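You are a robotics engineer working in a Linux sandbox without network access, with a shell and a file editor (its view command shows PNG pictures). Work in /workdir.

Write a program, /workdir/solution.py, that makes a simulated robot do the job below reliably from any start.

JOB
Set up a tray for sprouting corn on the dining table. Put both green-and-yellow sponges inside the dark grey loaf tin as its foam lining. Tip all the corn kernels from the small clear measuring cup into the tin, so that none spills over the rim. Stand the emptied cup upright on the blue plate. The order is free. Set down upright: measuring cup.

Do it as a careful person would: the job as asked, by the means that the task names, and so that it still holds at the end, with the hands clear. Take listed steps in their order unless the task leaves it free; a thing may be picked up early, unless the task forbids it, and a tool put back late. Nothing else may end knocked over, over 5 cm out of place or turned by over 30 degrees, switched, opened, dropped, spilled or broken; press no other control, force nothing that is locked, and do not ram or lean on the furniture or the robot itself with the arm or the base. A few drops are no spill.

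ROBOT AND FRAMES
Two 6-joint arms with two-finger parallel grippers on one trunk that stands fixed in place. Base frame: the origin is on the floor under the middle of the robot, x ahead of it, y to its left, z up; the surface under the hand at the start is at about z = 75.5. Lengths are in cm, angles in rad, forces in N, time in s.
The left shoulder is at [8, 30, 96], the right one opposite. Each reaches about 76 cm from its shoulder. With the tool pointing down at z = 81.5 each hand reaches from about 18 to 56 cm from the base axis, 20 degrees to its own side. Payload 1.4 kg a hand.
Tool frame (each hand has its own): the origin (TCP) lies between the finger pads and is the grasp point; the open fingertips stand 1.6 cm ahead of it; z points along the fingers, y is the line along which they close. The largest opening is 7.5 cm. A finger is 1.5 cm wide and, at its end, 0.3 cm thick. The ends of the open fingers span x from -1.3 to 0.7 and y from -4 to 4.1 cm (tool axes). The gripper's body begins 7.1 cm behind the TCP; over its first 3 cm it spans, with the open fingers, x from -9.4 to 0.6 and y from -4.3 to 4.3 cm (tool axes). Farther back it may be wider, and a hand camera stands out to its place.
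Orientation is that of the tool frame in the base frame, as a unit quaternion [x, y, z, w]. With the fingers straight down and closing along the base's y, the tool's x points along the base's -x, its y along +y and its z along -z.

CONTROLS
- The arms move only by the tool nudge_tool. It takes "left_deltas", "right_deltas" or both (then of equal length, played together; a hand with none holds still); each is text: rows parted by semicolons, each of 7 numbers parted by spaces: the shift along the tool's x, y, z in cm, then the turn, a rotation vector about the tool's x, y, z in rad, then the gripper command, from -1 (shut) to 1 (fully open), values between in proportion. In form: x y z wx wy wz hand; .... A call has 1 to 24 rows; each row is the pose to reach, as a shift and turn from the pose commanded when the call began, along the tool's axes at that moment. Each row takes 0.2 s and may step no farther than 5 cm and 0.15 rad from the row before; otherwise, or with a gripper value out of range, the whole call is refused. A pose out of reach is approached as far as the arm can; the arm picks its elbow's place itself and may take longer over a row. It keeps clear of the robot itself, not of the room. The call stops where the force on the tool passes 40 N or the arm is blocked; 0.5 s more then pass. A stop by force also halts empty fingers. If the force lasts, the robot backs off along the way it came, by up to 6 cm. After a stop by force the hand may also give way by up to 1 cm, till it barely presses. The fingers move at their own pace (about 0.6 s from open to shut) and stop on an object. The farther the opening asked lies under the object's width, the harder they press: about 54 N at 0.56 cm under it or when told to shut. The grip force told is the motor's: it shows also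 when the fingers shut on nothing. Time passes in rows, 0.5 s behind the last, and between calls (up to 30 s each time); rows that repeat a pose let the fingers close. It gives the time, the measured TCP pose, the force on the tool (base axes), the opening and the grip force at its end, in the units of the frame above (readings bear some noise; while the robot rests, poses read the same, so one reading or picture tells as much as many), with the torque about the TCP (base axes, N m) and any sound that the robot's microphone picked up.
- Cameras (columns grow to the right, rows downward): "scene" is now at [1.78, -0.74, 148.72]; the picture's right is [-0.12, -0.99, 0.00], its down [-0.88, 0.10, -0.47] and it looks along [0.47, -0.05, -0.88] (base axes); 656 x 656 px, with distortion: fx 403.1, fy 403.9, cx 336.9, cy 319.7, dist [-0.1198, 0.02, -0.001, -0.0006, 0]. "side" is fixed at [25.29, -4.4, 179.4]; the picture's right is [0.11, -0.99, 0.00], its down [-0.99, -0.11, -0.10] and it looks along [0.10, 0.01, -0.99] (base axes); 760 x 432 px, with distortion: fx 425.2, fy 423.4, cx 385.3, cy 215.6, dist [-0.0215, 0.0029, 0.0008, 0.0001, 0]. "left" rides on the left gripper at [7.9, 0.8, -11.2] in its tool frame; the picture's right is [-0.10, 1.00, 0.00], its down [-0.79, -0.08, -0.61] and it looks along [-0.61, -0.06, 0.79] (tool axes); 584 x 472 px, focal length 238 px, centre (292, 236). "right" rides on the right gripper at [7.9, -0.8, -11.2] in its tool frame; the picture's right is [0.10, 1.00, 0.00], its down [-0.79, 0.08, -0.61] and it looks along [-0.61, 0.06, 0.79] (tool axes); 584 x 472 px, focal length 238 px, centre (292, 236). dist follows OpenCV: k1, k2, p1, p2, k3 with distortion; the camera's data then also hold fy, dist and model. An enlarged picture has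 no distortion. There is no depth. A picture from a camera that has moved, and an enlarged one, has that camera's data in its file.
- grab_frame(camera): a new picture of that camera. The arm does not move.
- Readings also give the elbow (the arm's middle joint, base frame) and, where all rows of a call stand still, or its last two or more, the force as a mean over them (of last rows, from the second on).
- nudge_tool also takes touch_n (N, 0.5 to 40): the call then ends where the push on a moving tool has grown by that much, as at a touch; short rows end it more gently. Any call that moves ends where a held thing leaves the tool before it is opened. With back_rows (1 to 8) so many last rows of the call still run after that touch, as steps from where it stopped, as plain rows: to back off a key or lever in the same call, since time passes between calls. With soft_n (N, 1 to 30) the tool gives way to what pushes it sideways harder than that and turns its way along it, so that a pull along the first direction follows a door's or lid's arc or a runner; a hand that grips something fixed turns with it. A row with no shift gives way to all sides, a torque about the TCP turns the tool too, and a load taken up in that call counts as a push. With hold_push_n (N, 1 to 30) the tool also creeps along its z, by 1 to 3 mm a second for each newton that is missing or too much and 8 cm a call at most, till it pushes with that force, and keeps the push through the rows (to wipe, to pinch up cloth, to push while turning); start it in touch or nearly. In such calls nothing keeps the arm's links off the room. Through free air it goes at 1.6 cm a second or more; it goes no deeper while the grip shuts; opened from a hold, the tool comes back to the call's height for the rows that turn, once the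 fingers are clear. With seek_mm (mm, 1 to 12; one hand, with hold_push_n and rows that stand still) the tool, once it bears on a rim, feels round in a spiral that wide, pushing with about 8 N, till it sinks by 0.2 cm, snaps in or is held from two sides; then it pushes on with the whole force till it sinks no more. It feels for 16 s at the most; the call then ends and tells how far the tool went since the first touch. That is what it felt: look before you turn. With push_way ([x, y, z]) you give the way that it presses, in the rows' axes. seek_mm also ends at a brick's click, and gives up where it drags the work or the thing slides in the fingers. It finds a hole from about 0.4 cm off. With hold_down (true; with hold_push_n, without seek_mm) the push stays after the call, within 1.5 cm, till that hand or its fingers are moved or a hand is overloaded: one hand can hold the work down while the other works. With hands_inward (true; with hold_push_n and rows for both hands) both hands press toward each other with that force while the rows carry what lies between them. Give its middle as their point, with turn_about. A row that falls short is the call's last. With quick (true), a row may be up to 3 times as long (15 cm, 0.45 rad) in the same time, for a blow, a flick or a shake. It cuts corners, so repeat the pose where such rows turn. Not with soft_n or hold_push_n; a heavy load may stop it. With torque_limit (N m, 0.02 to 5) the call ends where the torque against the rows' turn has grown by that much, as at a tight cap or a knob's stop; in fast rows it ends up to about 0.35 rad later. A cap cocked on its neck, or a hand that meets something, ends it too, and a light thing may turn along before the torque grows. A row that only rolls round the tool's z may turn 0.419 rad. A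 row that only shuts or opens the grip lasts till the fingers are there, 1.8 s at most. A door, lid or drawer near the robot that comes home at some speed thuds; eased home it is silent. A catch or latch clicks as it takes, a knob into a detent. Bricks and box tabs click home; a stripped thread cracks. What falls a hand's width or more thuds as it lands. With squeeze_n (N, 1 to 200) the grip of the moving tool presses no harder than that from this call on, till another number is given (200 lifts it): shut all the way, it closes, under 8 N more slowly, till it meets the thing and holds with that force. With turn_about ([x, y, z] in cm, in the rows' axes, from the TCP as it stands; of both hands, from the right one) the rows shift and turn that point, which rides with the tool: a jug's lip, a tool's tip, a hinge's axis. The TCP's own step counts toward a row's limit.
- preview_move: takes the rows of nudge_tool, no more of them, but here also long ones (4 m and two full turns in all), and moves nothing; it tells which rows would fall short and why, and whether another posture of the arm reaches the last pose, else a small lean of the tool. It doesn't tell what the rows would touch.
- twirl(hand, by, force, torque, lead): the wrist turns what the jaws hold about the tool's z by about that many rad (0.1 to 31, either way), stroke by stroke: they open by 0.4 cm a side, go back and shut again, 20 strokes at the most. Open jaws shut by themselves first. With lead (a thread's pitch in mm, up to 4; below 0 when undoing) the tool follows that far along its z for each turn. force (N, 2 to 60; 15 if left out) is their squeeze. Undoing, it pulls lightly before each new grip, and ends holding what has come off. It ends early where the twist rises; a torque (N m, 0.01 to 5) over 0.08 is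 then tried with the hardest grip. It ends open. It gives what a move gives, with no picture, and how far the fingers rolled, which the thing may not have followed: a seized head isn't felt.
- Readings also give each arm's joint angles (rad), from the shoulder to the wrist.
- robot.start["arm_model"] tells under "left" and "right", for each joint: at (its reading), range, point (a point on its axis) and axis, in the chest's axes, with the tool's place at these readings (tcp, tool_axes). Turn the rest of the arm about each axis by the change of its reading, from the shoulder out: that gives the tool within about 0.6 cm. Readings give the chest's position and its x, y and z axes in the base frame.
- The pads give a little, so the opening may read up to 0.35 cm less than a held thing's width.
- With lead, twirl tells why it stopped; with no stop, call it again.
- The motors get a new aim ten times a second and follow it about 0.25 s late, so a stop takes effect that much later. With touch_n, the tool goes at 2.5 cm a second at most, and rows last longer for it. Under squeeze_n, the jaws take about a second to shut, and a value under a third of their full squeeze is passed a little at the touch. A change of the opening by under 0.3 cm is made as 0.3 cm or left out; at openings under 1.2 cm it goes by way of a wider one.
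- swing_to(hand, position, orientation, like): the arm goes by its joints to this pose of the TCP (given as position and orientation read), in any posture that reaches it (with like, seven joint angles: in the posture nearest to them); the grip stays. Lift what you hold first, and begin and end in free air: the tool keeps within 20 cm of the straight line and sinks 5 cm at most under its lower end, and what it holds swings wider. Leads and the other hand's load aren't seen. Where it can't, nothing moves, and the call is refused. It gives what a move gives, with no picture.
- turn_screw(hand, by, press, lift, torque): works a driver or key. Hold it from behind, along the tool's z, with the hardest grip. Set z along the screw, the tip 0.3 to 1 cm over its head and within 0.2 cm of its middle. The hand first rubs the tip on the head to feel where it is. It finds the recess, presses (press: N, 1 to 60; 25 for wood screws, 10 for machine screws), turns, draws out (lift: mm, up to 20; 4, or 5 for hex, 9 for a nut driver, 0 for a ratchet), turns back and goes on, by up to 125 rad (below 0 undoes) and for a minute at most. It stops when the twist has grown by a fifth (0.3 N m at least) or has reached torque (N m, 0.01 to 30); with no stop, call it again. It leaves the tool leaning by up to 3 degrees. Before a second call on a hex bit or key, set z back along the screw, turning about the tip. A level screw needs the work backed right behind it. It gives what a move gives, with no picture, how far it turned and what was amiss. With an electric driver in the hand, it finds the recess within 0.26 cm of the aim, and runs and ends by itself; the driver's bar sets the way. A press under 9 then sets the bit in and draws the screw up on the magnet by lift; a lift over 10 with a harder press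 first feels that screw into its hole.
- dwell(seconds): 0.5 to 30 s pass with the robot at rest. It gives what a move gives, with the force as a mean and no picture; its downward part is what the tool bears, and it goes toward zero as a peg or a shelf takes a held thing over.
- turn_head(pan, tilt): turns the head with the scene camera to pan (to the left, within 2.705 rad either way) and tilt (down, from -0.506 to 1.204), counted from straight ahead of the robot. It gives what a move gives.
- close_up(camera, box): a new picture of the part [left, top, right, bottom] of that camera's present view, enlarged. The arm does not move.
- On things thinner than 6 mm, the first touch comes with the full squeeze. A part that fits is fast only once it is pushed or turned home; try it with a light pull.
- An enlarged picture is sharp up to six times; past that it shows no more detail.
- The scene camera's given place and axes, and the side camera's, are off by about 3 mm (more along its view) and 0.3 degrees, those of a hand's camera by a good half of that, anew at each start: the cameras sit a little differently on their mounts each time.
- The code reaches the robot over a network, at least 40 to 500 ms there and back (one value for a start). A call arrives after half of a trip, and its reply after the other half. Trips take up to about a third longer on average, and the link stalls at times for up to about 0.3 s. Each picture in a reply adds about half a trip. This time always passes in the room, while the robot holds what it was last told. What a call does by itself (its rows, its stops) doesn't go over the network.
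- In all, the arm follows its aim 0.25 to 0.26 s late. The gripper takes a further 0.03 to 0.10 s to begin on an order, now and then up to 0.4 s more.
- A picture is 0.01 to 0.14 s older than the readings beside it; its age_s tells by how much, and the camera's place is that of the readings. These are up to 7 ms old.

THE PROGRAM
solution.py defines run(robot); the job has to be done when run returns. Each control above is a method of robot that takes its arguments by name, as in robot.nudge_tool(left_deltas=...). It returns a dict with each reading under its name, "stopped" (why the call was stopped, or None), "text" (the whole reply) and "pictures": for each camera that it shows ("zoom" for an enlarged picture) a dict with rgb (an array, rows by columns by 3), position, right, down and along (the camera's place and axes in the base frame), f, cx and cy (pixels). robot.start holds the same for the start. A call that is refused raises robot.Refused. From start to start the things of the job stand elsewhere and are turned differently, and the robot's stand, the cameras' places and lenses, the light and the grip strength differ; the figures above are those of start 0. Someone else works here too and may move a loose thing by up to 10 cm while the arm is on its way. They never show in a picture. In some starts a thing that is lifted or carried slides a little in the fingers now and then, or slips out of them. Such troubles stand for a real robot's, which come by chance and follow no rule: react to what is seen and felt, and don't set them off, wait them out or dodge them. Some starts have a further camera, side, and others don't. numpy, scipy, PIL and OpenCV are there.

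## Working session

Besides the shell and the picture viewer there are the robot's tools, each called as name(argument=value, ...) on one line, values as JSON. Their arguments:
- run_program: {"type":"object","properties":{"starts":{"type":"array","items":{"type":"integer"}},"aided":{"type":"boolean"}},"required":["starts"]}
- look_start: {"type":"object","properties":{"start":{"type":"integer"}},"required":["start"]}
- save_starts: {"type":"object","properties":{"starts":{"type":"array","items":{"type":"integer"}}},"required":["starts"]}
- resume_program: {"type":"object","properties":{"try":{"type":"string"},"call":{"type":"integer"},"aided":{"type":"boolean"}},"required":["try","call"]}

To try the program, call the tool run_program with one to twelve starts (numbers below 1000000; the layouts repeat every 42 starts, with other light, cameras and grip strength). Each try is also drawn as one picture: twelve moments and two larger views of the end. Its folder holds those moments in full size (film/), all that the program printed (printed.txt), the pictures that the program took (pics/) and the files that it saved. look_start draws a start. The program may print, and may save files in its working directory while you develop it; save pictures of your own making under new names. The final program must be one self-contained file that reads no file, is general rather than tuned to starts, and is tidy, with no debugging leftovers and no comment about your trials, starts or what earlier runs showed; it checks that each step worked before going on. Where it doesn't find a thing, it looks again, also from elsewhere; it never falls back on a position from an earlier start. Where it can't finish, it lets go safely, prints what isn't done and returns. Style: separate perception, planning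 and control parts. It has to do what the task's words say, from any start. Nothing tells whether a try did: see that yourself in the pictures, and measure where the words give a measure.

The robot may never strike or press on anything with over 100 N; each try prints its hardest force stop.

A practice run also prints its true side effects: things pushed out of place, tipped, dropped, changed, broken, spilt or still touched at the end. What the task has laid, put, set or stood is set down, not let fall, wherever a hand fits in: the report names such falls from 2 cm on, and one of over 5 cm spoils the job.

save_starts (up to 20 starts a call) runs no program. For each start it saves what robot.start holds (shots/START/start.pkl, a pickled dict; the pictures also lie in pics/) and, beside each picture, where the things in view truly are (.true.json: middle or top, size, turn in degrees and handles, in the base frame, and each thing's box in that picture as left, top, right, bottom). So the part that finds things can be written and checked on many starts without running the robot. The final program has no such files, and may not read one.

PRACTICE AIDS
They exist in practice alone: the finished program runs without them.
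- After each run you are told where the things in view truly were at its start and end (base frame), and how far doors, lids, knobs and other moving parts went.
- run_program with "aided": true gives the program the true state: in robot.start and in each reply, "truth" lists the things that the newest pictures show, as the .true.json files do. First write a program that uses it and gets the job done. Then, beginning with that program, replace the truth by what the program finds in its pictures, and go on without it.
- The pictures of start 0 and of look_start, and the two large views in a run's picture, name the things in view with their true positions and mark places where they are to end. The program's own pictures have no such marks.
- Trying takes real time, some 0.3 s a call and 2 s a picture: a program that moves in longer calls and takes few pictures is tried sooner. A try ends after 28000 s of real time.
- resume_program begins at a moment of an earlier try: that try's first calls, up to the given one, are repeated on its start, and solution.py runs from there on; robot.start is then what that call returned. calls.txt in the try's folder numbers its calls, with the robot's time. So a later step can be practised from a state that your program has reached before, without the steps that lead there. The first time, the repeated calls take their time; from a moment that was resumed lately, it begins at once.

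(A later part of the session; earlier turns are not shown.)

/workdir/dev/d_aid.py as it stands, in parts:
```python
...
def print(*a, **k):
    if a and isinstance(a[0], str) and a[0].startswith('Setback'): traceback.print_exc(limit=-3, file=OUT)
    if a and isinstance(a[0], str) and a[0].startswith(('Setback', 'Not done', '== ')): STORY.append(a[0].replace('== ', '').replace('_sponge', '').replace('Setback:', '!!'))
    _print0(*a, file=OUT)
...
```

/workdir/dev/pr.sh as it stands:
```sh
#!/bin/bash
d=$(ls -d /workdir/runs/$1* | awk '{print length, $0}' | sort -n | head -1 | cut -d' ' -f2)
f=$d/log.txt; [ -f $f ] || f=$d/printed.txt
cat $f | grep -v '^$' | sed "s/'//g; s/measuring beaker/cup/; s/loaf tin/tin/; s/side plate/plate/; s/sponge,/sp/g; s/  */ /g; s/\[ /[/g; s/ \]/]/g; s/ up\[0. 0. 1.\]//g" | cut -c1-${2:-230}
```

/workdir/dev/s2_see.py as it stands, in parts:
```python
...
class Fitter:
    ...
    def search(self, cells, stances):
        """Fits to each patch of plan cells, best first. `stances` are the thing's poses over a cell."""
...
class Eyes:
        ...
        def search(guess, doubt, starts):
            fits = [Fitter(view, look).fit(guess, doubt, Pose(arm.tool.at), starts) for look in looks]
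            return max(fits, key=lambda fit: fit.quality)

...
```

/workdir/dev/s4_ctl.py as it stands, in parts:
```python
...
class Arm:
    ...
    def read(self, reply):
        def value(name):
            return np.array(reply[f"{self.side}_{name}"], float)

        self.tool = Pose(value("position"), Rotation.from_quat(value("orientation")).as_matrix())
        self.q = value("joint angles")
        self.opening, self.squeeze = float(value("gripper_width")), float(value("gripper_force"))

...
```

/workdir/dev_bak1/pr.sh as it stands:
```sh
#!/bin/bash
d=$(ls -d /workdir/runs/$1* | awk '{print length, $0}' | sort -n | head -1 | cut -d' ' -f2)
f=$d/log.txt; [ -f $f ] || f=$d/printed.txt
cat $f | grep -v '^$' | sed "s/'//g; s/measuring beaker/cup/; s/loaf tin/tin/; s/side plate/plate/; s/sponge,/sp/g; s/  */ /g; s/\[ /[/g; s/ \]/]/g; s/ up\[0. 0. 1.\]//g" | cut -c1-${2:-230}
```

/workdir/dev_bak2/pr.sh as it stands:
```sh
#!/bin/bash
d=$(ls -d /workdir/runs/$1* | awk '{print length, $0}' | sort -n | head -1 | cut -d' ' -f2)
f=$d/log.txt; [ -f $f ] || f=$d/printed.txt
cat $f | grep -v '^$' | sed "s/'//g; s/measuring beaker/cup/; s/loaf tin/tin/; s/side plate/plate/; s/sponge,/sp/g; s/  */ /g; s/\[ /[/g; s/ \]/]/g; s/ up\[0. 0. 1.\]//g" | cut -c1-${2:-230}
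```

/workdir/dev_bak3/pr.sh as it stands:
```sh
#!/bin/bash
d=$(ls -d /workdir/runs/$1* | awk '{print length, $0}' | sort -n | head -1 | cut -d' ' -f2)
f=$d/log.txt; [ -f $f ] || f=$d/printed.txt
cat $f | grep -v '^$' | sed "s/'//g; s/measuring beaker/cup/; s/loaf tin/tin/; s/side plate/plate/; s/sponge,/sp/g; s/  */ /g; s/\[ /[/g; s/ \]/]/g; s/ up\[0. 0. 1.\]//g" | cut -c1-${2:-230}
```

```bash
cd /workdir/dev; ./pr.sh 035_start79 220 | grep -n "" | sed -n '/== take_sponge/,+40p' | grep -v "zoom" | head -60
```

```text
11:== take_sponge ([26.09 28.06 77.1] yaw75, [26.09 28.06 78.41] yaw-105 up[0.09 0.33 -0.94])
12: t21.4 left n23 at[26.28 28.08 84.96] off[0.19 0.02 0.05] [-0.2 -0.5 -0.2] F[0. -0.7 1.2] w7.49 gf0.0 room0.56
13: shot 7 left sponge [(sp [26.2, 27.8, 77.1], 78.7, 74), (tin, [45.4, 37.9, 79.0], 0, -90.0), (sp [52.2, 58.0, 77.1], 78.7, 135), (cup, [49.1, 19.7, 79.3], 0, 46.0), (plate, [32.0, 11.0, 76.6], 0, -90.0)]
14: -> sponge (0.2s) seen [26.69 27.64 77.59] yaw75 up[-0.02 0.03 1.] upright [26.51 27.85 77.57] shift [0.42 -0.21 0.47] moved False
15: t24.2 left n5 at[26.48 27.72 81.75] off[0.16 -0.11 0.12] [0.2 -0.3 -0.4] F[0.3 1.5 2.4] w7.49 gf0.0 room0.48
16: shot 8 left sponge [(sp [26.2, 27.8, 77.1], 78.7, 74), (tin, [45.4, 37.9, 79.0], 0, -90.0), (sp [52.2, 58.0, 77.1], 78.7, 135), (cup, [49.1, 19.7, 79.3], 0, 46.0), (plate, [32.0, 11.0, 76.6], 0, -90.0)]
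17: -> sponge (0.2s) seen [26.49 27.67 77.5] yaw75 up[-0.03 0.03 1.] upright [26.35 27.82 77.5] shift [0.26 -0.24 0.4] moved False
18: t26.9 left n4 at[26.46 27.81 80.03] off[0.27 -0.11 0.15] [0.2 -0.5 -0.] F[-0.2 -0.6 3.5] w7.49 gf0.0 room0.43
19: shot 9 left sponge [(sp [26.2, 27.8, 77.1], 78.7, 74), (tin, [45.4, 37.9, 79.0], 0, -90.0), (sp [52.2, 58.0, 77.1], 78.7, 135), (cup, [49.1, 19.7, 79.3], 0, 46.0), (plate, [32.0, 11.0, 76.6], 0, -90.0)]
20: -> sponge (0.2s) seen [26.41 27.74 77.42] yaw76 up[-0.04 0.03 1.] upright [26.3 27.83 77.42] shift [0.21 -0.23 0.32] moved False
21: t29.4 left n3 at[26.3 27.9 78.72] off[0.27 -0.04 0.13] [0.2 -0.3 0.3] F[0.1 -1.4 2.2] w7.49 gf0.0 room0.39
22: shot 10 left sponge [(sp [26.2, 27.8, 77.1], 78.7, 74), (tin, [45.4, 37.9, 79.0], 0, -90.0), (sp [52.2, 58.0, 77.1], 78.7, 135), (cup, [49.1, 19.7, 79.3], 0, 46.0), (plate, [32.0, 11.0, 76.6], 0, -90.0)]
23: -> sponge (0.2s) seen [26.33 27.85 77.33] yaw76 up[-0.05 0.03 1.] upright [26.26 27.89 77.33] shift [0.17 -0.17 0.23] moved False
24: TEXT left joints allow a turn about the tools z of: [3.316, -0.524] / stopped in row 1 (left hand): the held thing left the tool; the commanded pose is now the measured one
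25: t32.6 left n1 at[26.3 27.9 78.7] off[0. 0. 0.] [0. 0. 0.] F[0.5 -1.4 1.9] w4.92 gf5.5 room0.40
26: t34.8 left n6 at[26.07 27.89 88.48] off[-0.23 -0.01 -0.22] [0.2 0.7 -0.] F[0.1 0. -2.8] w4.92 gf4.4 room0.59
27: shot 11 left held_sponge [(sp [25.9, 27.9, 86.6], 88.4, 75), (tin, [45.4, 37.9, 79.0], 0, -90.0), (sp [52.2, 58.0, 77.1], 78.7, 135), (cup, [49.1, 19.7, 79.3], 0, 46.0), (plate, [32.0, 11.0, 76.6], 0, -90.0)]
28: fits [(1.0, 0.19), (0.9, 0.19)]
29: -> held_sponge (0.1s) [0.52 0. 1.28] yaw180 up[-0.31 0. -0.95]
30:== lay_sponge ([0.52 0. 1.28] yaw180 up[-0.31 0. -0.95])
31: t41.1 left n16 at[45.21 33.78 89.84] off[-0.22 -0.15 0.16] [0.3 0.2 0.3] F[-4.7 -0.5 -0.3] w4.92 gf4.2 room0.78
32: shot 12 left held_sponge [(sp [44.8, 33.5, 88.0], 89.8, 177), (tin, [45.4, 37.9, 79.0], 0, -90.0), (sp [52.2, 58.0, 77.1], 78.7, 135), (cup, [49.1, 19.7, 79.3], 0, 46.0), (plate, [32.0, 11.0, 76.6], 0, -90.0)]
33: fits [(1.0, 0.19), (0.87, 0.19)]
34: -> held_sponge (0.1s) [0.42 0. 1.48] yaw180 up[-0.31 0. -0.95]
35: shot 13 scene tin [(sp [44.8, 33.5, 88.0], 89.8, 177), (tin, [45.4, 37.9, 79.0], 0, -90.0), (sp [52.2, 58.0, 77.1], 78.7, 135), (cup, [49.1, 19.7, 79.3], 0, 46.0), (plate, [32.0, 11.0, 76.6], 0, -90.0)]
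36: fits [(0.97, 0.78), (0.98, 0.78)]
37: shot 14 left tin [(sp [44.8, 33.5, 88.0], 89.8, 177), (tin, [45.4, 37.9, 79.0], 0, -90.0), (sp [52.2, 58.0, 77.1], 78.7, 135), (cup, [49.1, 19.7, 79.3], 0, 46.0), (plate, [32.0, 11.0, 76.6], 0, -90.0)]
38: -> tin (0.3s) seen [46.68 38.29 76.17] yaw91 up[-0.07 0. 1.] upright [45.77 38.35 76.13] shift [0.38 0.02 0.63] moved False
39: t45.3 left n4 at[45.92 33.99 87.83] off[-0.04 -0.11 -0.27] [0.5 0.8 -0.8] F[2.9 0.5 0.3] w4.92 gf3.9 room0.94
40: shot 15 left held_sponge [(sp [45.6, 33.7, 85.8], 87.6, 179), (tin, [45.4, 37.9, 79.0], 0, -90.0), (sp [52.2, 58.0, 77.1], 78.7, 135), (cup, [49.1, 19.7, 79.3], 0, 46.0), (plate, [32.0, 11.0, 76.6], 0, -90.0)]
41: fits [(1.0, 0.19), (0.87, 0.19)]
42: -> held_sponge (0.1s) [0.38 0. 1.54] yaw180 up[-0.3 0. -0.95]
43: shot 16 scene tin [(sp [45.6, 33.7, 85.8], 87.6, 179), (tin, [45.4, 37.9, 79.0], 0, -90.0), (sp [52.2, 58.0, 77.1], 78.7, 135), (cup, [49.1, 19.7, 79.3], 0, 46.0), (plate, [32.0, 11.0, 76.6], 0, -90.0)]
44: fits [(1.0, 0.71), (1.0, 0.71)]
45: shot 17 left tin [(sp [45.6, 33.7, 85.8], 87.6, 179), (tin, [45.4, 37.9, 79.0], 0, -90.0), (sp [52.2, 58.0, 77.1], 78.7, 135), (cup, [49.1, 19.7, 79.3], 0, 46.0), (plate, [32.0, 11.0, 76.6], 0, -90.0)]
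46: -> tin (0.3s) seen [46.63 38.32 76.2] yaw91 up[-0.07 0.01 1.] upright [45.8 38.38 76.2] shift [0.42 0.04 0.7] moved False
47: t49.3 left n3 at[45.62 34.01 87.06] off[-0.15 -0.08 -0.3] [0.2 0.8 -0.6] F[4.5 0.6 -0.1] w4.92 gf4.6 room0.99
48: shot 18 left held_sponge [(sp [45.3, 33.7, 85.0], 86.8, 179), (tin, [45.4, 37.9, 79.0], 0, -90.0), (sp [52.2, 58.0, 77.1], 78.7, 135), (cup, [49.1, 19.7, 79.3], 0, 46.0), (plate, [32.0, 11.0, 76.6], 0, -90.0)]
49: fits [(1.0, 0.19), (0.9, 0.19)]
50: -> held_sponge (0.1s) [0.38 0. 1.57] yaw180 up[-0.3 0. -0.95]
51: shot 19 scene tin [(sp [45.3, 33.7, 85.0], 86.8, 179), (tin, [45.4, 37.9, 79.0], 0, -90.0), (sp [52.2, 58.0, 77.1], 78.7, 135), (cup, [49.1, 19.7, 79.3], 0, 46.0), (plate, [32.0, 11.0, 76.6], 0, -90.0)]
71:== take_sponge ([52.02 58.35 77.1] yaw135, [52.02 58.35 78.47] yaw131 up[0.5 -0.41 -0.76])
72: t81.8 left n26 at[52.03 58.56 89.77] off[-0.34 -0.07 0.39] [0.8 -0.1 0.1] F[-9.5 -9.5 -2.3] w7.49 gf0.0 room0.44
73: t83.2 left n2 at[51.86 58.33 85.36] off[-0.16 -0.02 0.39] [0.7 -0.4 0.] F[-0.1 -0.7 1.1] w7.49 gf0.1 room0.40
74: shot 26 left sponge [(sp [45.4, 33.8, 78.1], 79.7, 180), (tin, [45.4, 37.9, 79.0], 0, -90.0), (sp [52.2, 58.0, 77.1], 78.7, 135), (cup, [49.1, 19.7, 79.3], 0, 46.0), (plate, [32.0, 11.0, 76.6], 0, -90.0)]
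75: -> sponge (0.1s) seen [52.41 59.36 77.91] yaw135 up[-0.03 -0.03 1.] upright [52.18 59.11 77.87] shift [0.15 0.76 0.77] moved False
76: t86.2 left n6 at[52.45 58.95 81.82] off[0.11 -0.18 0.17] [0.2 0. -0.] F[1.4 1.6 0.5] w7.49 gf0.1 room0.55
77: shot 27 left sponge [(sp [45.4, 33.8, 78.1], 79.7, 180), (tin, [45.4, 37.9, 79.0], 0, -90.0), (sp [52.2, 58.0, 77.1], 78.7, 135), (cup, [49.1, 19.7, 79.3], 0, 46.0), (plate, [32.0, 11.0, 76.6], 0, -90.0)]
78: -> sponge (0.1s) seen [52.31 59.35 77.79] yaw136 up[-0.04 -0.03 1.] upright [52.15 59.22 77.78] shift [0.13 0.87 0.68] moved False
79: t88.9 left n4 at[52.01 59.15 80.4] off[-0.03 -0.26 0.21] [-0.4 0.3 -0.] F[-6.6 -7.6 1.6] w7.49 gf0.0 room0.61
80: shot 28 left sponge [(sp [45.4, 33.8, 78.1], 79.7, 180), (tin, [45.4, 37.9, 79.0], 0, -90.0), (sp [52.0, 57.8, 77.5], 79.5, 135), (cup, [49.1, 19.7, 79.3], 0, 46.0), (plate, [32.0, 11.0, 76.6], 0, -90.0)]
81: -> sponge (0.5s) seen [52.07 59.1 78.06] yaw136 up[-0.15 -0.14 0.98] upright [51.72 58.78 78.1] shift [-0.31 0.43 1.] moved False
82: t92.6 left n8 at[51.68 58.76 78.91] off[-0.07 -0.28 -0.35] [-1.4 0.6 -0.2] F[3. 4.2 -1.1] w7.49 gf0.1 room0.62
83: shot 29 left sponge [(sp [45.4, 33.8, 78.1], 79.7, 180), (tin, [45.4, 37.9, 79.0], 0, -90.0), (sp [50.7, 56.4, 78.8], 82.0, -47), (cup, [49.1, 19.7, 79.3], 0, 46.0), (plate, [32.0, 11.0, 76.6], 0, -90.0)]
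84: -> sponge (0.4s) None
85: t95.1 left n1 at[51.51 58.74 78.69] off[-0.24 -0.3 -0.57] [-1.2 0.4 -0.2] F[3. 2.9 -1.3] w5.02 gf0.0 room0.62
86: t97.3 left n6 at[51.28 58.61 87.48] off[-0.23 -0.13 -1.21] [-0.6 1. -0.] F[-4.6 -5.3 -1.9] w5.02 gf0.2 room0.61
87:Traceback (most recent call last):
88: File "solution.py", line 1985, in f
89: r = f0(self, *a, **k)
```

```bash
cd /workdir/dev; ./pr.sh 035_start73 200 | sed -n '/== take_cup/,+32p' | grep -v zoom
```

```text
== take_cup ([-0.3 0. 5.3] yaw180 up[0.84 0. -0.54], [51.58 17.07 75.5] yaw60)
 t146.9 left n23 at[51.67 16.8 90.26] off[0.24 -0.01 0.46] [-0.6 -0.2 0.1] F[-7.6 6.8 -0.3] w7.5 gf0.0 room0.31
 shot 51 left cup [(sp [47.1, 31.1, 78.1], 80.3, -170), (tin, [46.4, 35.2, 79.0], 0, -80.0), (sp [45.5, 40.3, 78.1], 79.7, -170), (cup, [51.9, 17.2, 79.3], 0, 88.0), (plate, [32.0, 11.0, 76.6], 0, -90
 -> cup (0.1s) seen [52.78 15.92 76.41] yaw60 up[-0.07 0.04 1.] upright [51.87 16.45 76.35] shift [0.29 -0.63 0.85] moved False
 t149.4 left n6 at[51.66 16.25 86.24] off[0.18 0.05 0.05] [-0.6 0.2 0.1] F[3. -2.5 1.4] w7.5 gf0.1 room0.30
 t150.9 left n3 at[51.54 16.22 86.24] off[0. 0.09 -0.35] [-0.4 0.7 0.1] F[-3.2 3.9 -0.7] w7.5 gf0.0 room0.29
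 shot 52 left cup [(sp [47.1, 31.1, 78.1], 80.3, -170), (tin, [46.4, 35.2, 79.0], 0, -80.0), (sp [45.5, 40.3, 78.1], 79.7, -170), (cup, [51.9, 17.2, 79.3], 0, 88.0), (plate, [32.0, 11.0, 76.6], 0, -90
 -> cup (0.1s) seen [52.65 16.16 76.33] yaw60 up[-0.08 0.05 1.] upright [51.81 16.64 76.28] shift [0.23 -0.44 0.78] moved False
 t153.6 left n7 at[51.79 16.14 82.45] off[0.13 -0.15 0.52] [-0.7 -0.2 0.2] F[0.4 -1.2 1.8] w7.5 gf0.0 room0.29
 t155.0 left n3 at[51.57 16.37 81.47] off[0.04 -0.16 0.41] [-0.5 -0.5 -0.] F[-4.5 5.5 2.2] w7.5 gf0.2 room0.29
 shot 53 left cup [(sp [47.1, 31.1, 78.1], 80.3, -170), (tin, [46.4, 35.2, 79.0], 0, -80.0), (sp [45.5, 40.3, 78.1], 79.7, -170), (cup, [51.9, 17.2, 79.3], 0, 88.0), (plate, [32.0, 11.0, 76.6], 0, -90
 -> cup (0.1s) seen [52.25 16.57 76.18] yaw60 up[-0.09 0.05 0.99] upright [51.78 16.81 76.16] shift [0.19 -0.26 0.66] moved False
 t158.2 left n1 at[51.58 16.42 81.38] off[0.05 -0.11 0.32] [-0.5 -0.5 -0.] F[-1.2 1.1 0.8] w4.85 gf12.8 room0.29
 t160.2 left n6 at[51.36 16.52 89.75] off[-0.22 0.1 -1.13] [0.8 1.3 -0.] F[-0.6 0.4 -2.5] w4.87 gf14.0 room0.30
== pour ([-0.3 0. 5.3] yaw180 up[0.84 0. -0.54])
 shot 54 left held_cup [(sp [47.1, 31.1, 78.1], 80.3, -170), (tin, [46.4, 35.2, 79.0], 0, -80.0), (sp [45.5, 40.3, 78.1], 79.7, -170), (cup, [51.7, 17.8, 86.1], 7, 94.0), (plate, [32.0, 11.0, 76.6], 0
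 -> held_cup (0.3s) [4.28 -0. 3.14] yaw180 up[-0.84 0. -0.54]
 t164.0 left n10 at[45.58 31.94 89.95] off[-0.17 -0.25 -0.35] [0.1 0.7 -0.] F[4. -3.1 -2.1] w4.87 gf14.2 room0.31
 shot 55 scene tin [(sp [46.6, 33.1, 78.1], 80.3, 11), (tin, [45.9, 37.2, 79.0], 0, -79.0), (sp [44.9, 42.3, 78.1], 79.7, -169), (cup, [45.3, 32.2, 86.4], 6, 103.0), (plate, [32.0, 11.0, 76.6], 0, -90
 fits [(0.81, 0.33), (0.96, 0.35)]
 -> tin (0.1s) seen [45.52 37.15 75.5] yaw100 upright [45.52 37.15 75.5] shift [-0.56 2.04 0.] moved True
 shot 56 left held_cup [(sp [46.6, 33.1, 78.1], 80.3, 11), (tin, [45.9, 37.2, 79.0], 0, -79.0), (sp [44.9, 42.3, 78.1], 79.7, -169), (cup, [45.3, 32.2, 86.4], 6, 103.0), (plate, [32.0, 11.0, 76.6], 0,
 -> held_cup (0.3s) [4.28 -0. 3.14] yaw180 up[-0.84 0. -0.54]
 t167.2 left n3 at[45.54 31.48 90.2] off[-0.15 0.21 -0.1] [-0.1 0.3 0.2] F[-5.9 4.7 -1.] w4.87 gf13.4 room0.31
 shot 57 scene tin [(sp [46.6, 33.1, 78.1], 80.3, 11), (tin, [45.9, 37.2, 79.0], 0, -79.0), (sp [44.9, 42.3, 78.1], 79.7, -169), (cup, [45.2, 31.9, 86.8], 6, 104.0), (plate, [32.0, 11.0, 76.6], 0, -90
 fits [(1.0, 0.36), (1.0, 0.36)]
 shot 58 left tin [(sp [46.6, 33.1, 78.1], 80.3, 11), (tin, [45.9, 37.2, 79.0], 0, -79.0), (sp [44.9, 42.3, 78.1], 79.7, -169), (cup, [45.2, 31.9, 86.8], 6, 104.0), (plate, [32.0, 11.0, 76.6], 0, -90.
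 -> tin (0.2s) seen [47.97 37.59 76.12] yaw103 up[-0.08 -0. 1.] upright [46.89 37.53 75.95] shift [1.37 0.37 0.45] moved False
 t172.2 left n15 at[47.3 31.33 87.61] off[-0.24 0.05 -0.05] [0.6 0.3 0.1] F[-6.5 -2.9 -0.4] w4.87 gf13.4 room0.81
 shot 59 scene tin [(sp [46.6, 33.1, 78.1], 80.3, 11), (tin, [45.9, 37.2, 79.0], 0, -79.0), (sp [44.9, 42.3, 78.1], 79.7, -169), (cup, [47.2, 28.1, 86.2], 73, 135.0), (plate, [32.0, 11.0, 76.6], 0, -9
 fits [(1.0, 0.61), (1.0, 0.61)]
 shot 60 left tin [(sp [46.6, 33.1, 78.1], 80.3, 11), (tin, [45.9, 37.2, 79.0], 0, -79.0), (sp [44.9, 42.3, 78.1], 79.7, -169), (cup, [47.2, 28.1, 86.2], 73, 135.0), (plate, [32.0, 11.0, 76.6], 0, -90
 -> tin (0.2s) seen [45.5 37.86 76.02] yaw105 up[0.01 -0. 1.] upright [45.58 37.85 76.] shift [0.06 0.69 0.5] moved False
```

```bash
cd /workdir/dev; cat s3_plan.py | cut -c1-170 | head -330
```

```text
# ======================================================================================
# Planning
# ======================================================================================

LEAST_ROOM = 0.04
GRIP_PITCHES = deg([-30, -15, 0, 10, 20, 25, 30, 35, 40, 45, 50])
GRIP_OFFSETS = np.array([-3.0, -2.0, 0.0, 2.0])   # of the TCP along a sponge
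GRIP_DEPTH = 2.0                                  # of the fingertips under a sponge's top
DRAG_DEPTH, DRAG_LAG = 1.3, 0.8                   # how deep a dragging fingertip is told to go, and how far it lags
TIPPING = np.array([3.8, 3.2])                    # a dragged sponge tips with less than this ahead of the fingertip
EASY_GRIP = 0.3                                   # what even an easy grip costs
HOVER = 6.5
RELEASE_OPENING = 7.0
CUP_GRIP_HEIGHT = 5.3
CUP_PITCHES = deg([-42, 57, -47, 62, -37])        # below zero, the camera looks into the cup
POUR_TILTS = deg([0, 10, 20, 30, 40, 50, 60, 70, 80, 90, 100, 110, 119, 127])
CARRY_HEIGHT = TABLE + TIN_HEIGHT + 2.5           # of a carried cup's foot
REST = np.array([-0.6, -0.5, 0.0, 1.3, 0.9, np.pi / 2, 0.0])    # folded upright, out of the head camera's way
TUCK = np.array([0.0, -0.1, 0.0, 1.75, 1.4, np.pi / 2, 0.0])   # drawn in, on the way up from the start


def shortfall(value, wanted):
    return np.clip(1.0 - value / wanted, 0.0, None) ** 2


@dataclass
class Way:
    """A sponge's poses under a fingertip, the places where that may touch it, and the risk of each."""
    sponges: Pose
    contacts: np.ndarray
    risks: np.ndarray
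    normal: np.ndarray = None     # of the side that is pushed; none where the finger presses from above


@dataclass
class Slide:
    """A fingertip's way with a sponge: two tool poses that lead to it, then those in touch."""
    tools: Pose
    from_above: bool
    end: Pose


@dataclass
class Planner:
    """Finds hand poses and paths for one arm. Costs run from 0 (easy) up; inf is impossible."""
    chain: Chain
    spare: float = 1.0        # reach that a grip on a sponge leaves unused, for what a look from close by corrects
    mishaps: list = field(default_factory=list)       # tool poses at which a step has failed

    def distance(self, place):
        return np.linalg.norm((place - self.chain.root)[:2])

    def measure(self, world, tools, hull):
        """Joint room and clearance of a stack of tool poses."""
        q, room = self.chain.joints(tools)
        links, radii = self.chain.arm_hull(q)
        centres = np.concatenate([tools.outer(hull[:, :3]), links], -2)
        return room, world.gap(centres, np.r_[hull[:, 3], radii])

    def rate(self, world, paths, hull, least=0.3, wanted=1.2, spare=0.0):
        """Cost of each of N short paths, given as tool poses (N, K). Poses that failed more than once cost extra."""
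        room = self.chain.joints(paths, spare)[1].min(-1)
        cost = np.full(len(room), np.inf)
        good = np.flatnonzero(room > LEAST_ROOM)
        if len(good):
            gap = self.measure(world, paths[good], hull)[1].min(-1)
            cost[good] = np.where(gap > least, 2.0 * shortfall(room[good], 0.3) + 4.0 * shortfall(gap, wanted), np.inf)
        failures = sum(alike(paths[:, 0], tool, 12.0, deg(20)) for tool in self.mishaps)
        return cost + 2.5 * np.maximum(failures - 1, 0)

    def entry(self, tools, rise=HOVER):
        """The way down to each tool pose, as poses (N, K) from the bottom up."""
        return Pose.stack([tools.moved(h * UP) for h in (0.0, 1.5, 3.5, rise)], 1)

    # ---- sponges ----

    @staticmethod
    def sponge_grips(sponges, flip, pitch, offset, lean):
        """Tool poses that take flat sponges across their width."""
        azimuth = sponges.yaw + flip
        axes = tool_axes(azimuth, pitch, lean)
        tips = np.array([(x, y, 1.6) for x in (-1.0, 0.6) for y in (-3.9, 3.9)])
        drop = -(tips @ inverse(axes))[..., 2].min(-1)
        rise = SPONGE[2] - GRIP_DEPTH - 2.0 * np.abs(lean) + drop
        return Pose(sponges.at + heading(azimuth) * offset[..., None] + rise[..., None] * UP, axes)

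    def holds(self):
        """A sponge's pose in the tool frame for each grip pitch and offset."""
        pitch, offset = grid(GRIP_PITCHES, GRIP_OFFSETS)
        return self.sponge_grips(Pose(np.zeros(3)), 0 * pitch, pitch, offset, 0 * pitch).inv()

    def best_grip(self, world, sponge, hold_costs):
        """The best grip on a sponge in a world without it, given what each hold will cost afterwards: cost, tool pose."""
        pitches, offsets = grid(GRIP_PITCHES, GRIP_OFFSETS)
        hold, flip, lean = grid(np.flatnonzero(np.isfinite(hold_costs)), [0.0, np.pi], deg([0, -5, 5, -10, 10]))
        if not len(hold):
            return np.inf, None
        tools = self.sponge_grips(sponge, flip, pitches[hold], offsets[hold], lean)
        cost = self.rate(world, self.entry(tools), sighted_hull(), least=0.5, spare=max(self.spare, 0.0))
        cost += hold_costs[hold] + (lean / deg(7)) ** 2 + (offsets[hold] / 4) ** 2 + 0.3 * pitches[hold] ** 2
        best = cost.argmin()
        return cost[best], tools[best]

    def set_downs(self, world, spot, holds):
        """For each hold, the best way to lay the sponge at a spot (a pose on its floor): costs, tool poses."""
        hold, flip, tilt, lean = grid(np.arange(len(holds)), [0.0, np.pi], deg([0, -8, 8, -16]), deg([0, -6, 6]))
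        axes = rot(Z, spot.yaw + flip) @ rot(X, lean) @ rot(Y, -tilt)
        height = half_height(axes)
        resting = Pose(spot.at + height[:, None] * UP, axes) @ holds[hold].inv()
        base = 1.2 * (height - SPONGE[2]) + (lean / deg(10)) ** 2
        costs, tools = np.full(len(holds), np.inf), [None] * len(holds)
        for fall in (0.0, 0.7, 1.4, 2.4):
            prior = base + 1.2 * fall + 2.0 * np.maximum(fall + height - SPONGE[2] - 1.5, 0)
            tried = np.flatnonzero(prior < costs[hold])
            poses = resting[tried].moved(fall * UP)
            cost = prior[tried] + self.rate(world, self.entry(poses, HOVER - fall), hand_hull(RELEASE_OPENING), 0.1, 1.0)
            for k in np.flatnonzero(np.isfinite(cost)):
                if cost[k] < costs[hold[tried[k]]]:
                    costs[hold[tried[k]]], tools[hold[tried[k]]] = cost[k], poses[k]
        return costs, tools

    def grip_trouble(self, world, sponges, hold_costs):
        """How far each of N sponge poses is from an easy grip; smooth also where none is possible."""
        pitches, offsets = grid(GRIP_PITCHES, GRIP_OFFSETS)
        usable = np.flatnonzero(np.isfinite(hold_costs) & (offsets <= 0))
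        usable = usable[np.argsort(hold_costs[usable] - 0.5 * pitches[usable])][:10]
        n, hold, flip, lean = grid(np.arange(len(sponges)), usable, [0.0, np.pi], deg([0, -5, 5]))
        tools = self.sponge_grips(sponges[n], flip, pitches[hold], offsets[hold], lean)
        room = self.chain.joints(Pose.stack([tools, tools.moved(HOVER * UP)]), self.spare)[1].min(0)
        cost = 5.0 * np.maximum(0.4 - room, 0) + hold_costs[hold] - hold_costs[usable].min() + (lean / deg(7)) ** 2
        cost = cost.reshape(len(sponges), -1)
        few = np.argsort(cost, 1)[:, :8] + cost.shape[1] * np.arange(len(sponges))[:, None]
        gap = self.measure(world, tools[few], sighted_hull())[1]
        return (cost.ravel()[few] + 2.5 * np.maximum(1.1 - gap, 0)).min(1)

    @staticmethod
    def slides(sponge):
        """Ways to move a flat sponge with one fingertip.

        Pressed on the top, it follows without turning, and stays flat while enough of it lies ahead of
        the finger. Pushed low on a side, it turns about a fixed centre.
        """
        shares = np.linspace(0, 1, 5)
        on_top = block(np.linspace(-3.2, 3.2, 9), np.linspace(-1.8, 1.8, 7), [SPONGE[2]])
        inside = (SPONGE[:2] - np.abs(on_top[:, :2])).min(1)
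        for way in heading(np.arange(24) * np.pi / 12):
            ahead = (SPONGE[:2] - np.abs(on_top[:, :2] + TIPPING * way[:2])).min(1)
            risks = 5.0 * shortfall(ahead, 1.9) + 2.0 * shortfall(inside, 2.4) + 0.4 * np.cross(on_top, way)[:, 2] ** 2
            usable = np.argsort(risks + 2.0 * np.abs(np.cross(on_top, way)[:, 2]))[:16]
            for length in (4.0, 7.0, 10.0):
                yield Way(sponge @ Pose(shares[:, None] * length * way, rot(Z, 0 * shares)), on_top[usable], risks[usable])
        for axis, side, end, slant in itertools.product((0, 1), (-1, 1), (-1, 1), deg([-25, 0, 25])):
            contact, normal = np.array([0.0, 0.0, -0.2]), np.zeros(3)
            contact[axis], contact[1 - axis], normal[axis] = side * SPONGE[axis], end * (SPONGE[1 - axis] - 2.1), -side
            force = rot(Z, slant) @ normal
            curvature = np.cross(contact, force)[2] / 4.2 ** 2
            if abs(curvature) < 0.05:
                continue
            pivot = np.cross(UP, force) / curvature
            for angle in deg([20, 35, 50, 65]):
                turned = rot(Z, shares * angle * np.sign(curvature))
                if angle / abs(curvature) < 8.0:
                    yield Way(sponge @ Pose(pivot - turned @ pivot, turned), contact[None], np.full(1, 0.8), normal)

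    def finger_path(self, world, way, end):
        """The best slide for a way, from beside or above the sponge to the end, and its cost."""
        start, from_above = way.sponges[0], way.normal is None
        bearing = np.arctan2(*(start.at - self.chain.root)[1::-1])
        k, swing, pitch, roll = grid(np.arange(len(way.contacts)), deg([-20, -5, 5, 20]), deg([20, 35, 50, 56, 62, 70]),
                                     deg([0, -60, 60, -85, 85, -105, 105]))
        axes = tool_axes(bearing + swing, pitch) @ rot(Z, roll)
        tips = np.swapaxes(way.sponges.outer(way.contacts), 0, 1)[k]
        tips[:, -1] += from_above * DRAG_LAG * unit(tips[:, -1] - tips[:, 0])
        first = tips[:, :1] + (1.5 * UP if from_above else -2.0 * start.axes @ way.normal)
        tips = np.concatenate([first + 4.5 * UP, first, tips], 1)
        paths = Pose(tips - (axes @ FINGERTIP)[:, None], np.repeat(axes[:, None], tips.shape[1], 1))
        hull = hand_hull(0.0)
        cost = self.rate(world, paths, hull, least=0.6, wanted=1.5, spare=min(self.spare - 1.1, -0.1))
        cost += 0.5 * pitch ** 2 + way.risks[k]
        good = np.flatnonzero(np.isfinite(cost))
        if len(good):
            states = way.sponges[[0, 0, 0, 1, 2, 3, 4]]
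            gaps = box_distance((paths[good].outer(hull[:, :3]) - states.at[:, None]) @ states.axes, SPONGE) - hull[:, 3]
            clear = np.minimum(gaps[:, :2].min((1, 2)), gaps[:, 2:, hull[:, 2] < -1.0].min((1, 2)))
            cost[good] += np.where(clear > 0.3, 3.0 * shortfall(clear, 1.0), np.inf)
            cost[good] += 8.0 * np.maximum(world.hidden_share(start, paths[good, 0].outer(HAND_CAMERA[None])) - 0.15, 0.0)
        return cost.min(), Slide(paths[cost.argmin()], from_above, end)

    def within_reach(self, tools):
        """The tool poses, each pitched about its fingertip by as little as keeps the arm off full stretch."""
        tips = tools.outer(FINGERTIP[None])
        across = unit(np.cross(tips - self.chain.root, UP))
        turns = Rotation.from_rotvec((across * deg(np.arange(7.0))[:, None]).reshape(-1, 3)).as_matrix()
        axes = turns.reshape(len(tools), -1, 3, 3) @ tools.axes[:, None]
        options = Pose(tips - axes @ FINGERTIP, axes)
        return options[np.arange(len(tools)), np.minimum(self.chain.joints(options)[1], 0.2).argmax(1)]

    def slide_options(self, world, sponge, hold_costs):
        """The ways that keep a sponge clear of things and of the table's edge: effort, trouble left, way."""
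        ways, efforts = [], []
        for way in self.slides(sponge):
            gaps, inward = world.sponge_gap(way.sponges), world.top(way.sponges.at)
            if gaps[1:].min() > min(0.8, gaps[0] - 0.1) and inward[1:].min() >= min(7.0, inward[0]):
                ways.append(way)
                efforts.append(0.4 + 0.03 * np.linalg.norm(way.sponges.at[-1] - sponge.at) + shortfall(gaps[-1], 2.5))
        ends = [way.sponges[-1] for way in ways]
        return zip(efforts, self.grip_trouble(world, Pose.stack(ends), hold_costs), ways) if ways else ()

    def best_slide(self, world, sponge, hold_costs, limit):
        """Best-first search for slides that lead to an easy grip; the world is without the sponge.

        Tells the first slide on the cheapest way to a grip, if all of that costs less than `limit`, else None.
        """
        def same(a, b):
            return np.linalg.norm(a.at - b.at) < 2.5 and abs(wrap(a.yaw - b.yaw, np.pi)) < deg(15)

        def branch(pose, spent, first):
            visited.append(pose)
            for effort, trouble, way in self.slide_options(world, pose, hold_costs):
                heapq.heappush(queue, (spent + effort + trouble, next(order), spent + effort, way, False, first))

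        queue, visited, order, best = [], [], itertools.count(), None
        branch(sponge, 0.0, None)
        while queue and len(visited) < 14 and limit > hold_costs.min() + queue[0][0] + EASY_GRIP:
            estimate, _, spent, way, checked, first = heapq.heappop(queue)
            end = way.sponges[-1]
            if any(same(end, pose) for pose in visited):
                continue
            if not checked:
                cost, slide = self.finger_path(world, way, end)
                if np.isfinite(cost):
                    heapq.heappush(queue, (estimate + 0.5 * cost, next(order), spent + 0.5 * cost, way, True, first or slide))
                continue
            cost = spent + self.best_grip(world, end, hold_costs)[0]
            if cost < limit:
                best, limit = first, cost
            branch(end, spent, first)
        return best

    def best_topple(self, world, sponge):
        """How to pull a standing or leaning sponge over by its top, toward the arm if there is room: cost, slide."""
        top = np.abs(sponge.axes[2]).argmax()
        contact = np.eye(3)[top] * SPONGE * np.sign(sponge.axes[2])
        face = np.arctan2(*(sponge.axes[:, 2] * np.copysign(1.0, sponge.axes[2, 2]))[1::-1])
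        on_end = abs(sponge.axes[2, 0]) > abs(sponge.axes[2, 1])
        floor = TABLE + TIN_FLOOR * world.in_tin(sponge)
        options = []
        for turn, toll in ((0.0, 0.0), (np.pi, 4.0 * abs(sponge.axes[2, 2])), (np.pi / 2, 2.0), (-np.pi / 2, 2.0)):
            stroke = (SPONGE[2] + SPONGE[0 if on_end else 1]) * heading(face + turn)
            end = Pose.flat(*(sponge.at + stroke)[:2], floor + SPONGE[2] + 0.3, face + (0.0 if on_end else np.pi / 2))
            way = Way(sponge.moved(np.linspace(0, 1, 5)[:, None] * stroke), contact[None], np.zeros(1))
            cost, slide = self.finger_path(world, way, end)
            cost += toll + 2.0 * max(-world.sponge_gap(end), 0.0) + 20.0 * shortfall(world.top(end.at), 7.0)
            options.append((cost + 0.3 * max(self.distance(end.at) - 62.0, 0.0), slide))
        return min(options, key=lambda option: option[0])

    # ---- cup ----

    @staticmethod
    def cup_grip(pitch):
        """The tool in the frame of the held cup."""
        return Pose(np.array([-0.3 * np.sign(pitch), 0.0, CUP_GRIP_HEIGHT]), tool_axes(0.0, pitch))

    @staticmethod
    def laden_hull(grip):
        return np.concatenate([hand_hull(2 * CUP_MOUTH), carried(cup_hull(), grip.inv())])

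    def cup_stands(self, world, place, grip):
        """The hand at a standing cup from all sides: costs, and the cup's poses turned with the hand."""
        azimuth = np.arange(48) * np.pi / 24
        cups = Pose.flat(*(np.full(len(azimuth), value) for value in place), azimuth)
        paths = self.entry(cups @ grip, CARRY_HEIGHT - place[2])
        return self.rate(replace(world, cup=None), paths, hand_hull(OPENING), least=0.5, wanted=2.0), cups

    def carry(self, world, start, end, grip):
        """Poses of the upright cup from one place to another, round the shoulder, or None."""
        ends = np.stack([start.at, end.at]) - self.chain.root
        radius, bearing = np.hypot(ends[:, 0], ends[:, 1]), np.arctan2(ends[:, 1], ends[:, 0])
        hull = self.laden_hull(grip)
        share = np.linspace(0, 1, 16)
        short = wrap(end.yaw - start.yaw)
        for turn, rise in itertools.product((short, short - 2 * np.pi * np.sign(short)), (0.0, 3.0, 7.0)):
            at = heading(np.interp(share, [0, 1], bearing)) * np.interp(share, [0, 1], radius)[:, None]
            at[:, 2] = np.interp(share, [0, 1], ends[:, 2]) + rise * np.minimum(1, 5 * np.minimum(share, 1 - share))
            cups = Pose(at + self.chain.root, rot(Z, start.yaw + share * turn))
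            room, gap = self.measure(replace(world, cup=None), cups @ grip, hull)
            if room.min() > LEAST_ROOM / 2 and gap.min() > min(1.5, gap[0] - 0.2, gap[-1] - 0.2):
                return cups
        return None

    def pours(self, world, grip):
        """Ways to tip the cup over the tin with its lip low, best first: cost and the cup's poses.

        The lip lies on the side of the cup that is turned away from the hand, clear of the fingers.
        """
        world = replace(world, cup=None)
        camera_up = grip.axes[0, 2] < 0
        sides = np.pi + deg([0, -30, 30, -60, 60]) if camera_up else deg([0, -20, 20, -40, 40])
        way, drift, side, along, back = grid(np.arange(24) * np.pi / 12, deg([0, -35, 35, -70, 70]), sides,
                                             np.arange(-6.0, 7.0, 3.0), [0.0, 7.0])
        ways = way[:, None] + drift[:, None] * (POUR_TILTS - deg(90)) / POUR_TILTS[-1]
        axes = rot(Z, ways) @ rot(Y, POUR_TILTS) @ rot(Z, -side)[:, None]
        stream = heading(way - world.tin.yaw)
        lips = world.tin.outer(np.stack([along, -1.5 * stream[:, 1], 0 * along], -1))
        inward = unit((self.chain.root - lips) * [1, 1, 0]) * back[:, None]
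        lips = lips[:, None] + inward[:, None] * np.clip(1 - POUR_TILTS / deg(40), 0, 1)[:, None]
        lowest = np.interp(POUR_TILTS, deg([0, 30, 80, 130]),
                           [CARRY_HEIGHT - TABLE + CUP_HEIGHT, 14.5, TIN_HEIGHT, TIN_HEIGHT + 0.5])
        lip = CUP_MOUTH * heading(side) + CUP_HEIGHT * UP
        cups = Pose(lips + lowest[:, None] * UP - apply(axes, lip[:, None]), axes)
        room = self.chain.joints(cups[:, 1::2].moved(UP) @ grip)[1].min(1)
        ahead = TIN_MOUTH[0] - np.abs(along + 4.0 * stream[:, 0])
        prior = (3.0 * shortfall(room, 0.3) + 1.0 * stream[:, 1] ** 2 + 4.0 * shortfall(ahead, 9.0)
                 + 4.0 * shortfall(TIN_MOUTH[0] - np.abs(along), 8.0) + 0.3 * drift ** 2 + 0.1 * back)
        order = [k for k in np.argsort(prior) if room[k] > LEAST_ROOM][:200]
        cups, hull = cups[order], self.laden_hull(grip)
        rise, tight = np.zeros(cups.at.shape[:2]), np.ones(cups.at.shape[:2], bool)
        for _ in range(10):
            tight[tight] = self.measure(world, cups[tight].moved(rise[tight][:, None] * UP) @ grip, hull)[1] < 1.5
            rise += 0.8 * tight
        steps = np.abs(np.subtract.outer(*2 * [np.arange(len(POUR_TILTS))]))
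        rise = (rise[:, None, :] - 1.5 * steps).max(-1)
        cups = cups.moved(rise[..., None] * UP)
        cost = prior[order] + 0.7 * rise[:, POUR_TILTS > deg(65)].mean(1)
        cost[tight.any(1) | (self.chain.joints(cups @ grip)[1].min(1) < LEAST_ROOM)] = np.inf
        return [(cost[k], cups[k]) for k in np.argsort(cost) if np.isfinite(cost[k])]

    def best_stand(self, world, stands, other, grip):
        """Of the cup's stands, the best one that a carry links with the upright pose `other`: cost, pose."""
        costs, cups = stands
```

```bash
cd /workdir/dev; sed -n '330,500p' s3_plan.py
```

```text
        costs, cups = stands
        costs = costs + 0.3 * np.abs(wrap(cups.yaw - other.yaw))
        for k in np.argsort(costs)[:min(10, np.isfinite(costs).sum())]:
            if self.carry(world, cups[k].moved((CARRY_HEIGHT - cups.at[k, 2]) * UP), other, grip) is not None:
                return costs[k], cups[k]
        return np.inf, None

    def best_pour(self, world, cup, grip):
        """For the carried cup, the way to the tin and its poses while it is tipped, or None."""
        for _, cups in self.pours(world, grip)[:25]:
            way = self.carry(world, cup, cups[0], grip)
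            if way is not None:
                return way, cups
        return None

    def to_plate(self, world, cup, grip):
        """For the carried cup, the way to above the plate and its pose on it, or None."""
        stand = self.best_stand(world, self.cup_stands(world, world.plate.at + PLATE_FLOOR * UP, grip), cup, grip)[1]
        way = stand and self.carry(world, cup, levelled(stand, CARRY_HEIGHT), grip)
        return way and (way, stand)

    def best_cup_plan(self, world):
        """How to take the cup so that it can be poured and stood on the plate: cost, grip, cup pose."""
        best = (np.inf, None, None)
        for pitch in CUP_PITCHES:
            grip = self.cup_grip(pitch)
            takes = self.cup_stands(world, world.cup.at, grip)
            leaves = self.cup_stands(world, world.plate.at + PLATE_FLOOR * UP, grip)
            if np.isinf(takes[0].min() + leaves[0].min()):
                continue
            seen = set()
            for cost, cups in self.pours(world, grip):
                key = round(float(cups.yaw[0]) / 0.5)
                if cost + takes[0].min() + leaves[0].min() >= best[0]:
                    break
                if key not in seen:
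                    seen.add(key)
                    taking, cup = self.best_stand(world, takes, cups[0], grip)
                    total = cost + taking + self.best_stand(world, leaves, cups[0], grip)[0]
                    best = min(best, (total, grip, cup), key=lambda plan: plan[0])
        return best

    # ---- free moves ----

    def raised(self, tool, height):
        """Two poses on the way up: straight at first, then leaning back as far as the arm's length asks."""
        inward = unit((self.chain.root - tool.at) * [1, 1, 0])
        tops = tool.moved(height * UP + np.arange(6.0)[:, None] * inward)
        room = np.minimum(self.chain.joints(tops)[1], 2 * LEAST_ROOM)
        return Pose.chain([tool.moved(min(height, HOVER) * UP), tops[int(room.argmax())]])

    def way_down(self, world, tool, level, hull):
        """Poses that swing a raised load round the shoulder and lower it over a free place, or None.

        With the tool at the height `level`, the load would stand on the table.
        """
        swing, inward = grid(deg(np.arange(-60, 61, 5)), [0.0, 5.0, 10.0, -5.0])
        share, radial = np.minimum(np.arange(11) / 7, 1.0), tool.at - self.chain.root
        turns = rot(Z, swing[:, None] * share)
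        at = self.chain.root + apply(turns, radial - (inward[:, None] * share)[..., None] * unit(radial * [1, 1, 0]))
        at[:, -4:, 2] = np.linspace(tool.at[2], level + 2.0, 4)
        paths, ends = Pose(at, turns @ tool.axes), at[:, -1] + (TABLE + 1.0 - level - 2.0) * UP
        cost = self.rate(world, paths[:, 1:], hull, least=0.5, wanted=2.0) + np.abs(swing) + 0.05 * np.abs(inward)
        cost += 3.0 * shortfall(world.things_distance(ends), 14.0) + np.where(world.top(ends) > 8.0, 0.0, np.inf)
        return paths[cost.argmin()] if np.isfinite(cost.min()) else None

    def lookout(self, world):
        """A tool pose from which the hand camera looks down on the tin and what is round it, or None."""
        pitch, back = grid(deg([-30, -15, 0, 15]), [-8.0, -4.0, 0.0, 5.0, 10.0, 15.0])
        bearing = np.arctan2(*(world.tin.at - self.chain.root)[1::-1])
        tools = Pose(world.tin.at + 20.0 * UP - back[:, None] * heading(bearing), tool_axes(bearing, pitch))
        cost = self.rate(world, tools[:, None], hand_hull(OPENING), least=2.0) + 0.1 * back + pitch
        return tools[cost.argmin()] if np.isfinite(cost.min()) else None

    def route(self, world, start, goal, hull):
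        """Joint angles on a clear way from one posture to another: as low as is safe, else by the rest posture."""
        def lifted(q, share):
            return q + share * (REST - q) * [0, 1, 0, 1, 1, 0, 0]

        high = min(np.abs((q - REST)[[1, 3, 4]]).max() for q in (start, goal)) < 0.15
        best, widest = None, -np.inf
        for share in (0.8,) if high else (0.0, 0.15, 0.3, 0.5, 0.8):
            corners = [start, lifted(start, share), lifted(goal, share), goal]
            path = np.concatenate([np.linspace(a, b, 12)[1:] for a, b in zip(corners, corners[1:])])
            tools = self.chain.tool(np.r_[[start], path])
            gap = self.measure(world, tools, hull)[1]
            margin = gap.min() - min(3.0, gap[0] - 0.2, gap[-1] - 0.2)
            if margin > widest:
                best, widest = path, margin
            if margin >= 0:
                break
        return best


def tin_spots(world, inside):
    """Where a further sponge can lie in the tin: (cost, pose on the floor), lengthwise or across."""
    free = [(-TIN_BED[0], TIN_BED[0])]
    for sponge in inside:
        along = world.tin.inner(sponge.outer(sponge_hull()[:, :3]))[:, 0]
        low, high = along.min() - 0.6, along.max() + 0.6
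        free = [part for a, b in free for part in ((a, min(b, low)), (max(a, high), b))]
    spots = []
    for a, b in free:
        for half, yaw, bed, needed, margins in ((SPONGE[0], 0.0, 0.0, 0.3, [0.6]), (SPONGE[1], np.pi / 2, 0.4, 1.4, [1.6, 3.0])):
            slack = b - a - 2 * half
            if slack < needed:
                continue
            margins = [min(m, slack / 2) for m in (margins + [slack / 2, 2.0] if inside else margins)]
            for along in sorted({round(u, 1) for m in margins for u in (a + half + m, b - half - m)}):
                tight = min(along - half - a, b - along - half) if inside else 1.0
                spots.append((2.0 * bed + 1.5 * shortfall(tight, 1.3), world.tin @ Pose.flat(along, 0.0, TIN_FLOOR + bed, yaw)))
    on_the_other = [(along, yaw) for along in (-5.0, 0.0, 5.0) for yaw in (0.0, np.pi / 2)]
    return spots or [(0.0, world.tin @ Pose.flat(along, 0.0, TIN_FLOOR + 2 * SPONGE[2], yaw)) for along, yaw in on_the_other]


def lining_costs(planners, world):
    """The spots for the next sponge, their own costs, and for each arm what each hold will cost at each spot.

    The world is without that sponge. A spot's own cost also counts how well it leaves room for the other one.
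    """
    waiting = [s for s in world.sponges if not world.in_tin(s)]
    own, spots = zip(*tin_spots(world, [s for s in world.sponges if world.in_tin(s)]))
    own = np.array(own)
    costs = {side: np.array([p.set_downs(world, spot, p.holds())[0] for spot in spots]) for side, p in planners.items()}
    if waiting:
        reach = {side: p.distance(waiting[0].at) for side, p in planners.items()}
        second = own + np.min([costs[side].min(1) for side in planners if reach[side] <= max(min(reach.values()), 58.0)], 0)
        along = np.array([world.tin.inner(spot.at)[0] for spot in spots])
        half = np.array([np.abs(world.tin.axes[:, 0] @ spot.axes) @ SPONGE for spot in spots])
        fits = np.abs(along[:, None] - along) > half[:, None] + half + 0.3
        own = own + np.where(fits, np.minimum(second, 20.0), 30.0).min(1)
    return spots, own, costs


def sponge_plan(planners, world, sponge, slide_toll):
    """The arm that is to handle a sponge next, and its grip pose, or a slide if that gains more than the toll, or None."""
    rest = world.without(sponge)
    _, own, costs = lining_costs(planners, rest)
    holds = {side: (own[:, None] + cost).min(0) for side, cost in costs.items()}
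    grips = {side: p.best_grip(rest, sponge, holds[side]) for side, p in planners.items()}
    side = min(grips, key=lambda name: grips[name][0])
    cost, grip = grips[side]
    for other in sorted(planners, key=lambda name: planners[name].distance(sponge.at)):
        limit = cost - slide_toll
        if limit > holds[other].min() + EASY_GRIP + 1.0:
            slide = planners[other].best_slide(rest, sponge, holds[other], limit)
            if slide is not None:
                return other, slide
    return side, grip if np.isfinite(cost) else None


def topple_plan(planners, world, sponge):
    """The arm that is to pull a sponge over, and its slide or None."""
    options = {side: p.best_topple(world.without(sponge), sponge) for side, p in planners.items()}
    side = min(options, key=lambda name: options[name][0])
    return side, options[side][1] if np.isfinite(options[side][0]) else None


def lining_pose(planners, side, world, held):
    """The tool pose at which an arm best lets go of the sponge that it holds, or None."""
    spots, own, _ = lining_costs(planners, world)
    options = [planners[side].set_downs(world, spot, held[None]) for spot in spots]
    return options[np.argmin(own + [costs[0] for costs, _ in options])][1][0]
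```

```bash
cd /workdir/dev; cat > t48.py <<'E'
import re,glob,sys,numpy as np
rows=[]
for d in sorted(glob.glob('/workdir/runs/0[23]*_start*')):
    try: L=open(d+'/log.txt').read().split('\n')
    except: continue
    if int(d.split('/')[-1][:3])<26: continue
    mode=None; prev=None; k=0
    for l in L:
        if l.startswith('== '):
            mode=l.split()[1]; prev=None; k=0
        if mode=='take_sponge' and '-> sponge ' in l and 'seen' in l:
            m=re.search(r'seen \[.*?\] yaw(-?\d+) up\[(.*?)\]',l)
            if not m: continue
            yaw=np.radians(float(m.group(1))); up=np.array([float(x) for x in m.group(2).split()]); up=up*np.sign(up[2])
            if prev is not None:
                dd=up-prev; rows.append((abs(dd@[-np.sin(yaw),np.cos(yaw),0]),abs(dd@[np.cos(yaw),np.sin(yaw),0]),k,d.split('/')[-1]))
            prev=up; k+=1
a=np.array([r[:2] for r in rows]); print(len(a)); print(np.quantile(a,[.5,.9,.95,.99],axis=0))
for r in sorted(rows,reverse=True)[:14]: print(np.round(r[0],3),np.round(r[1],3),r[2],r[3])
E
python3 t48.py
```

```text
525
[[0.00318129 0.00552577]
 [0.00991788 0.01363387]
 [0.01291168 0.01594665]
 [0.01573797 0.02976036]]
0.156 0.003 2 035_start79
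0.027 0.016 3 029_start110
0.021 0.021 1 032_start69
0.018 0.008 4 027_start43
0.017 0.015 5 030_start129
0.016 0.015 3 026_start45
0.014 0.033 2 027_start49
0.014 0.0 1 026_start66
0.014 0.0 1 026_start66
0.014 0.0 1 026_start66
0.014 0.0 1 026_start66
0.014 0.0 1 026_start66
0.014 0.0 1 026_start66
0.014 0.0 1 026_start66
```

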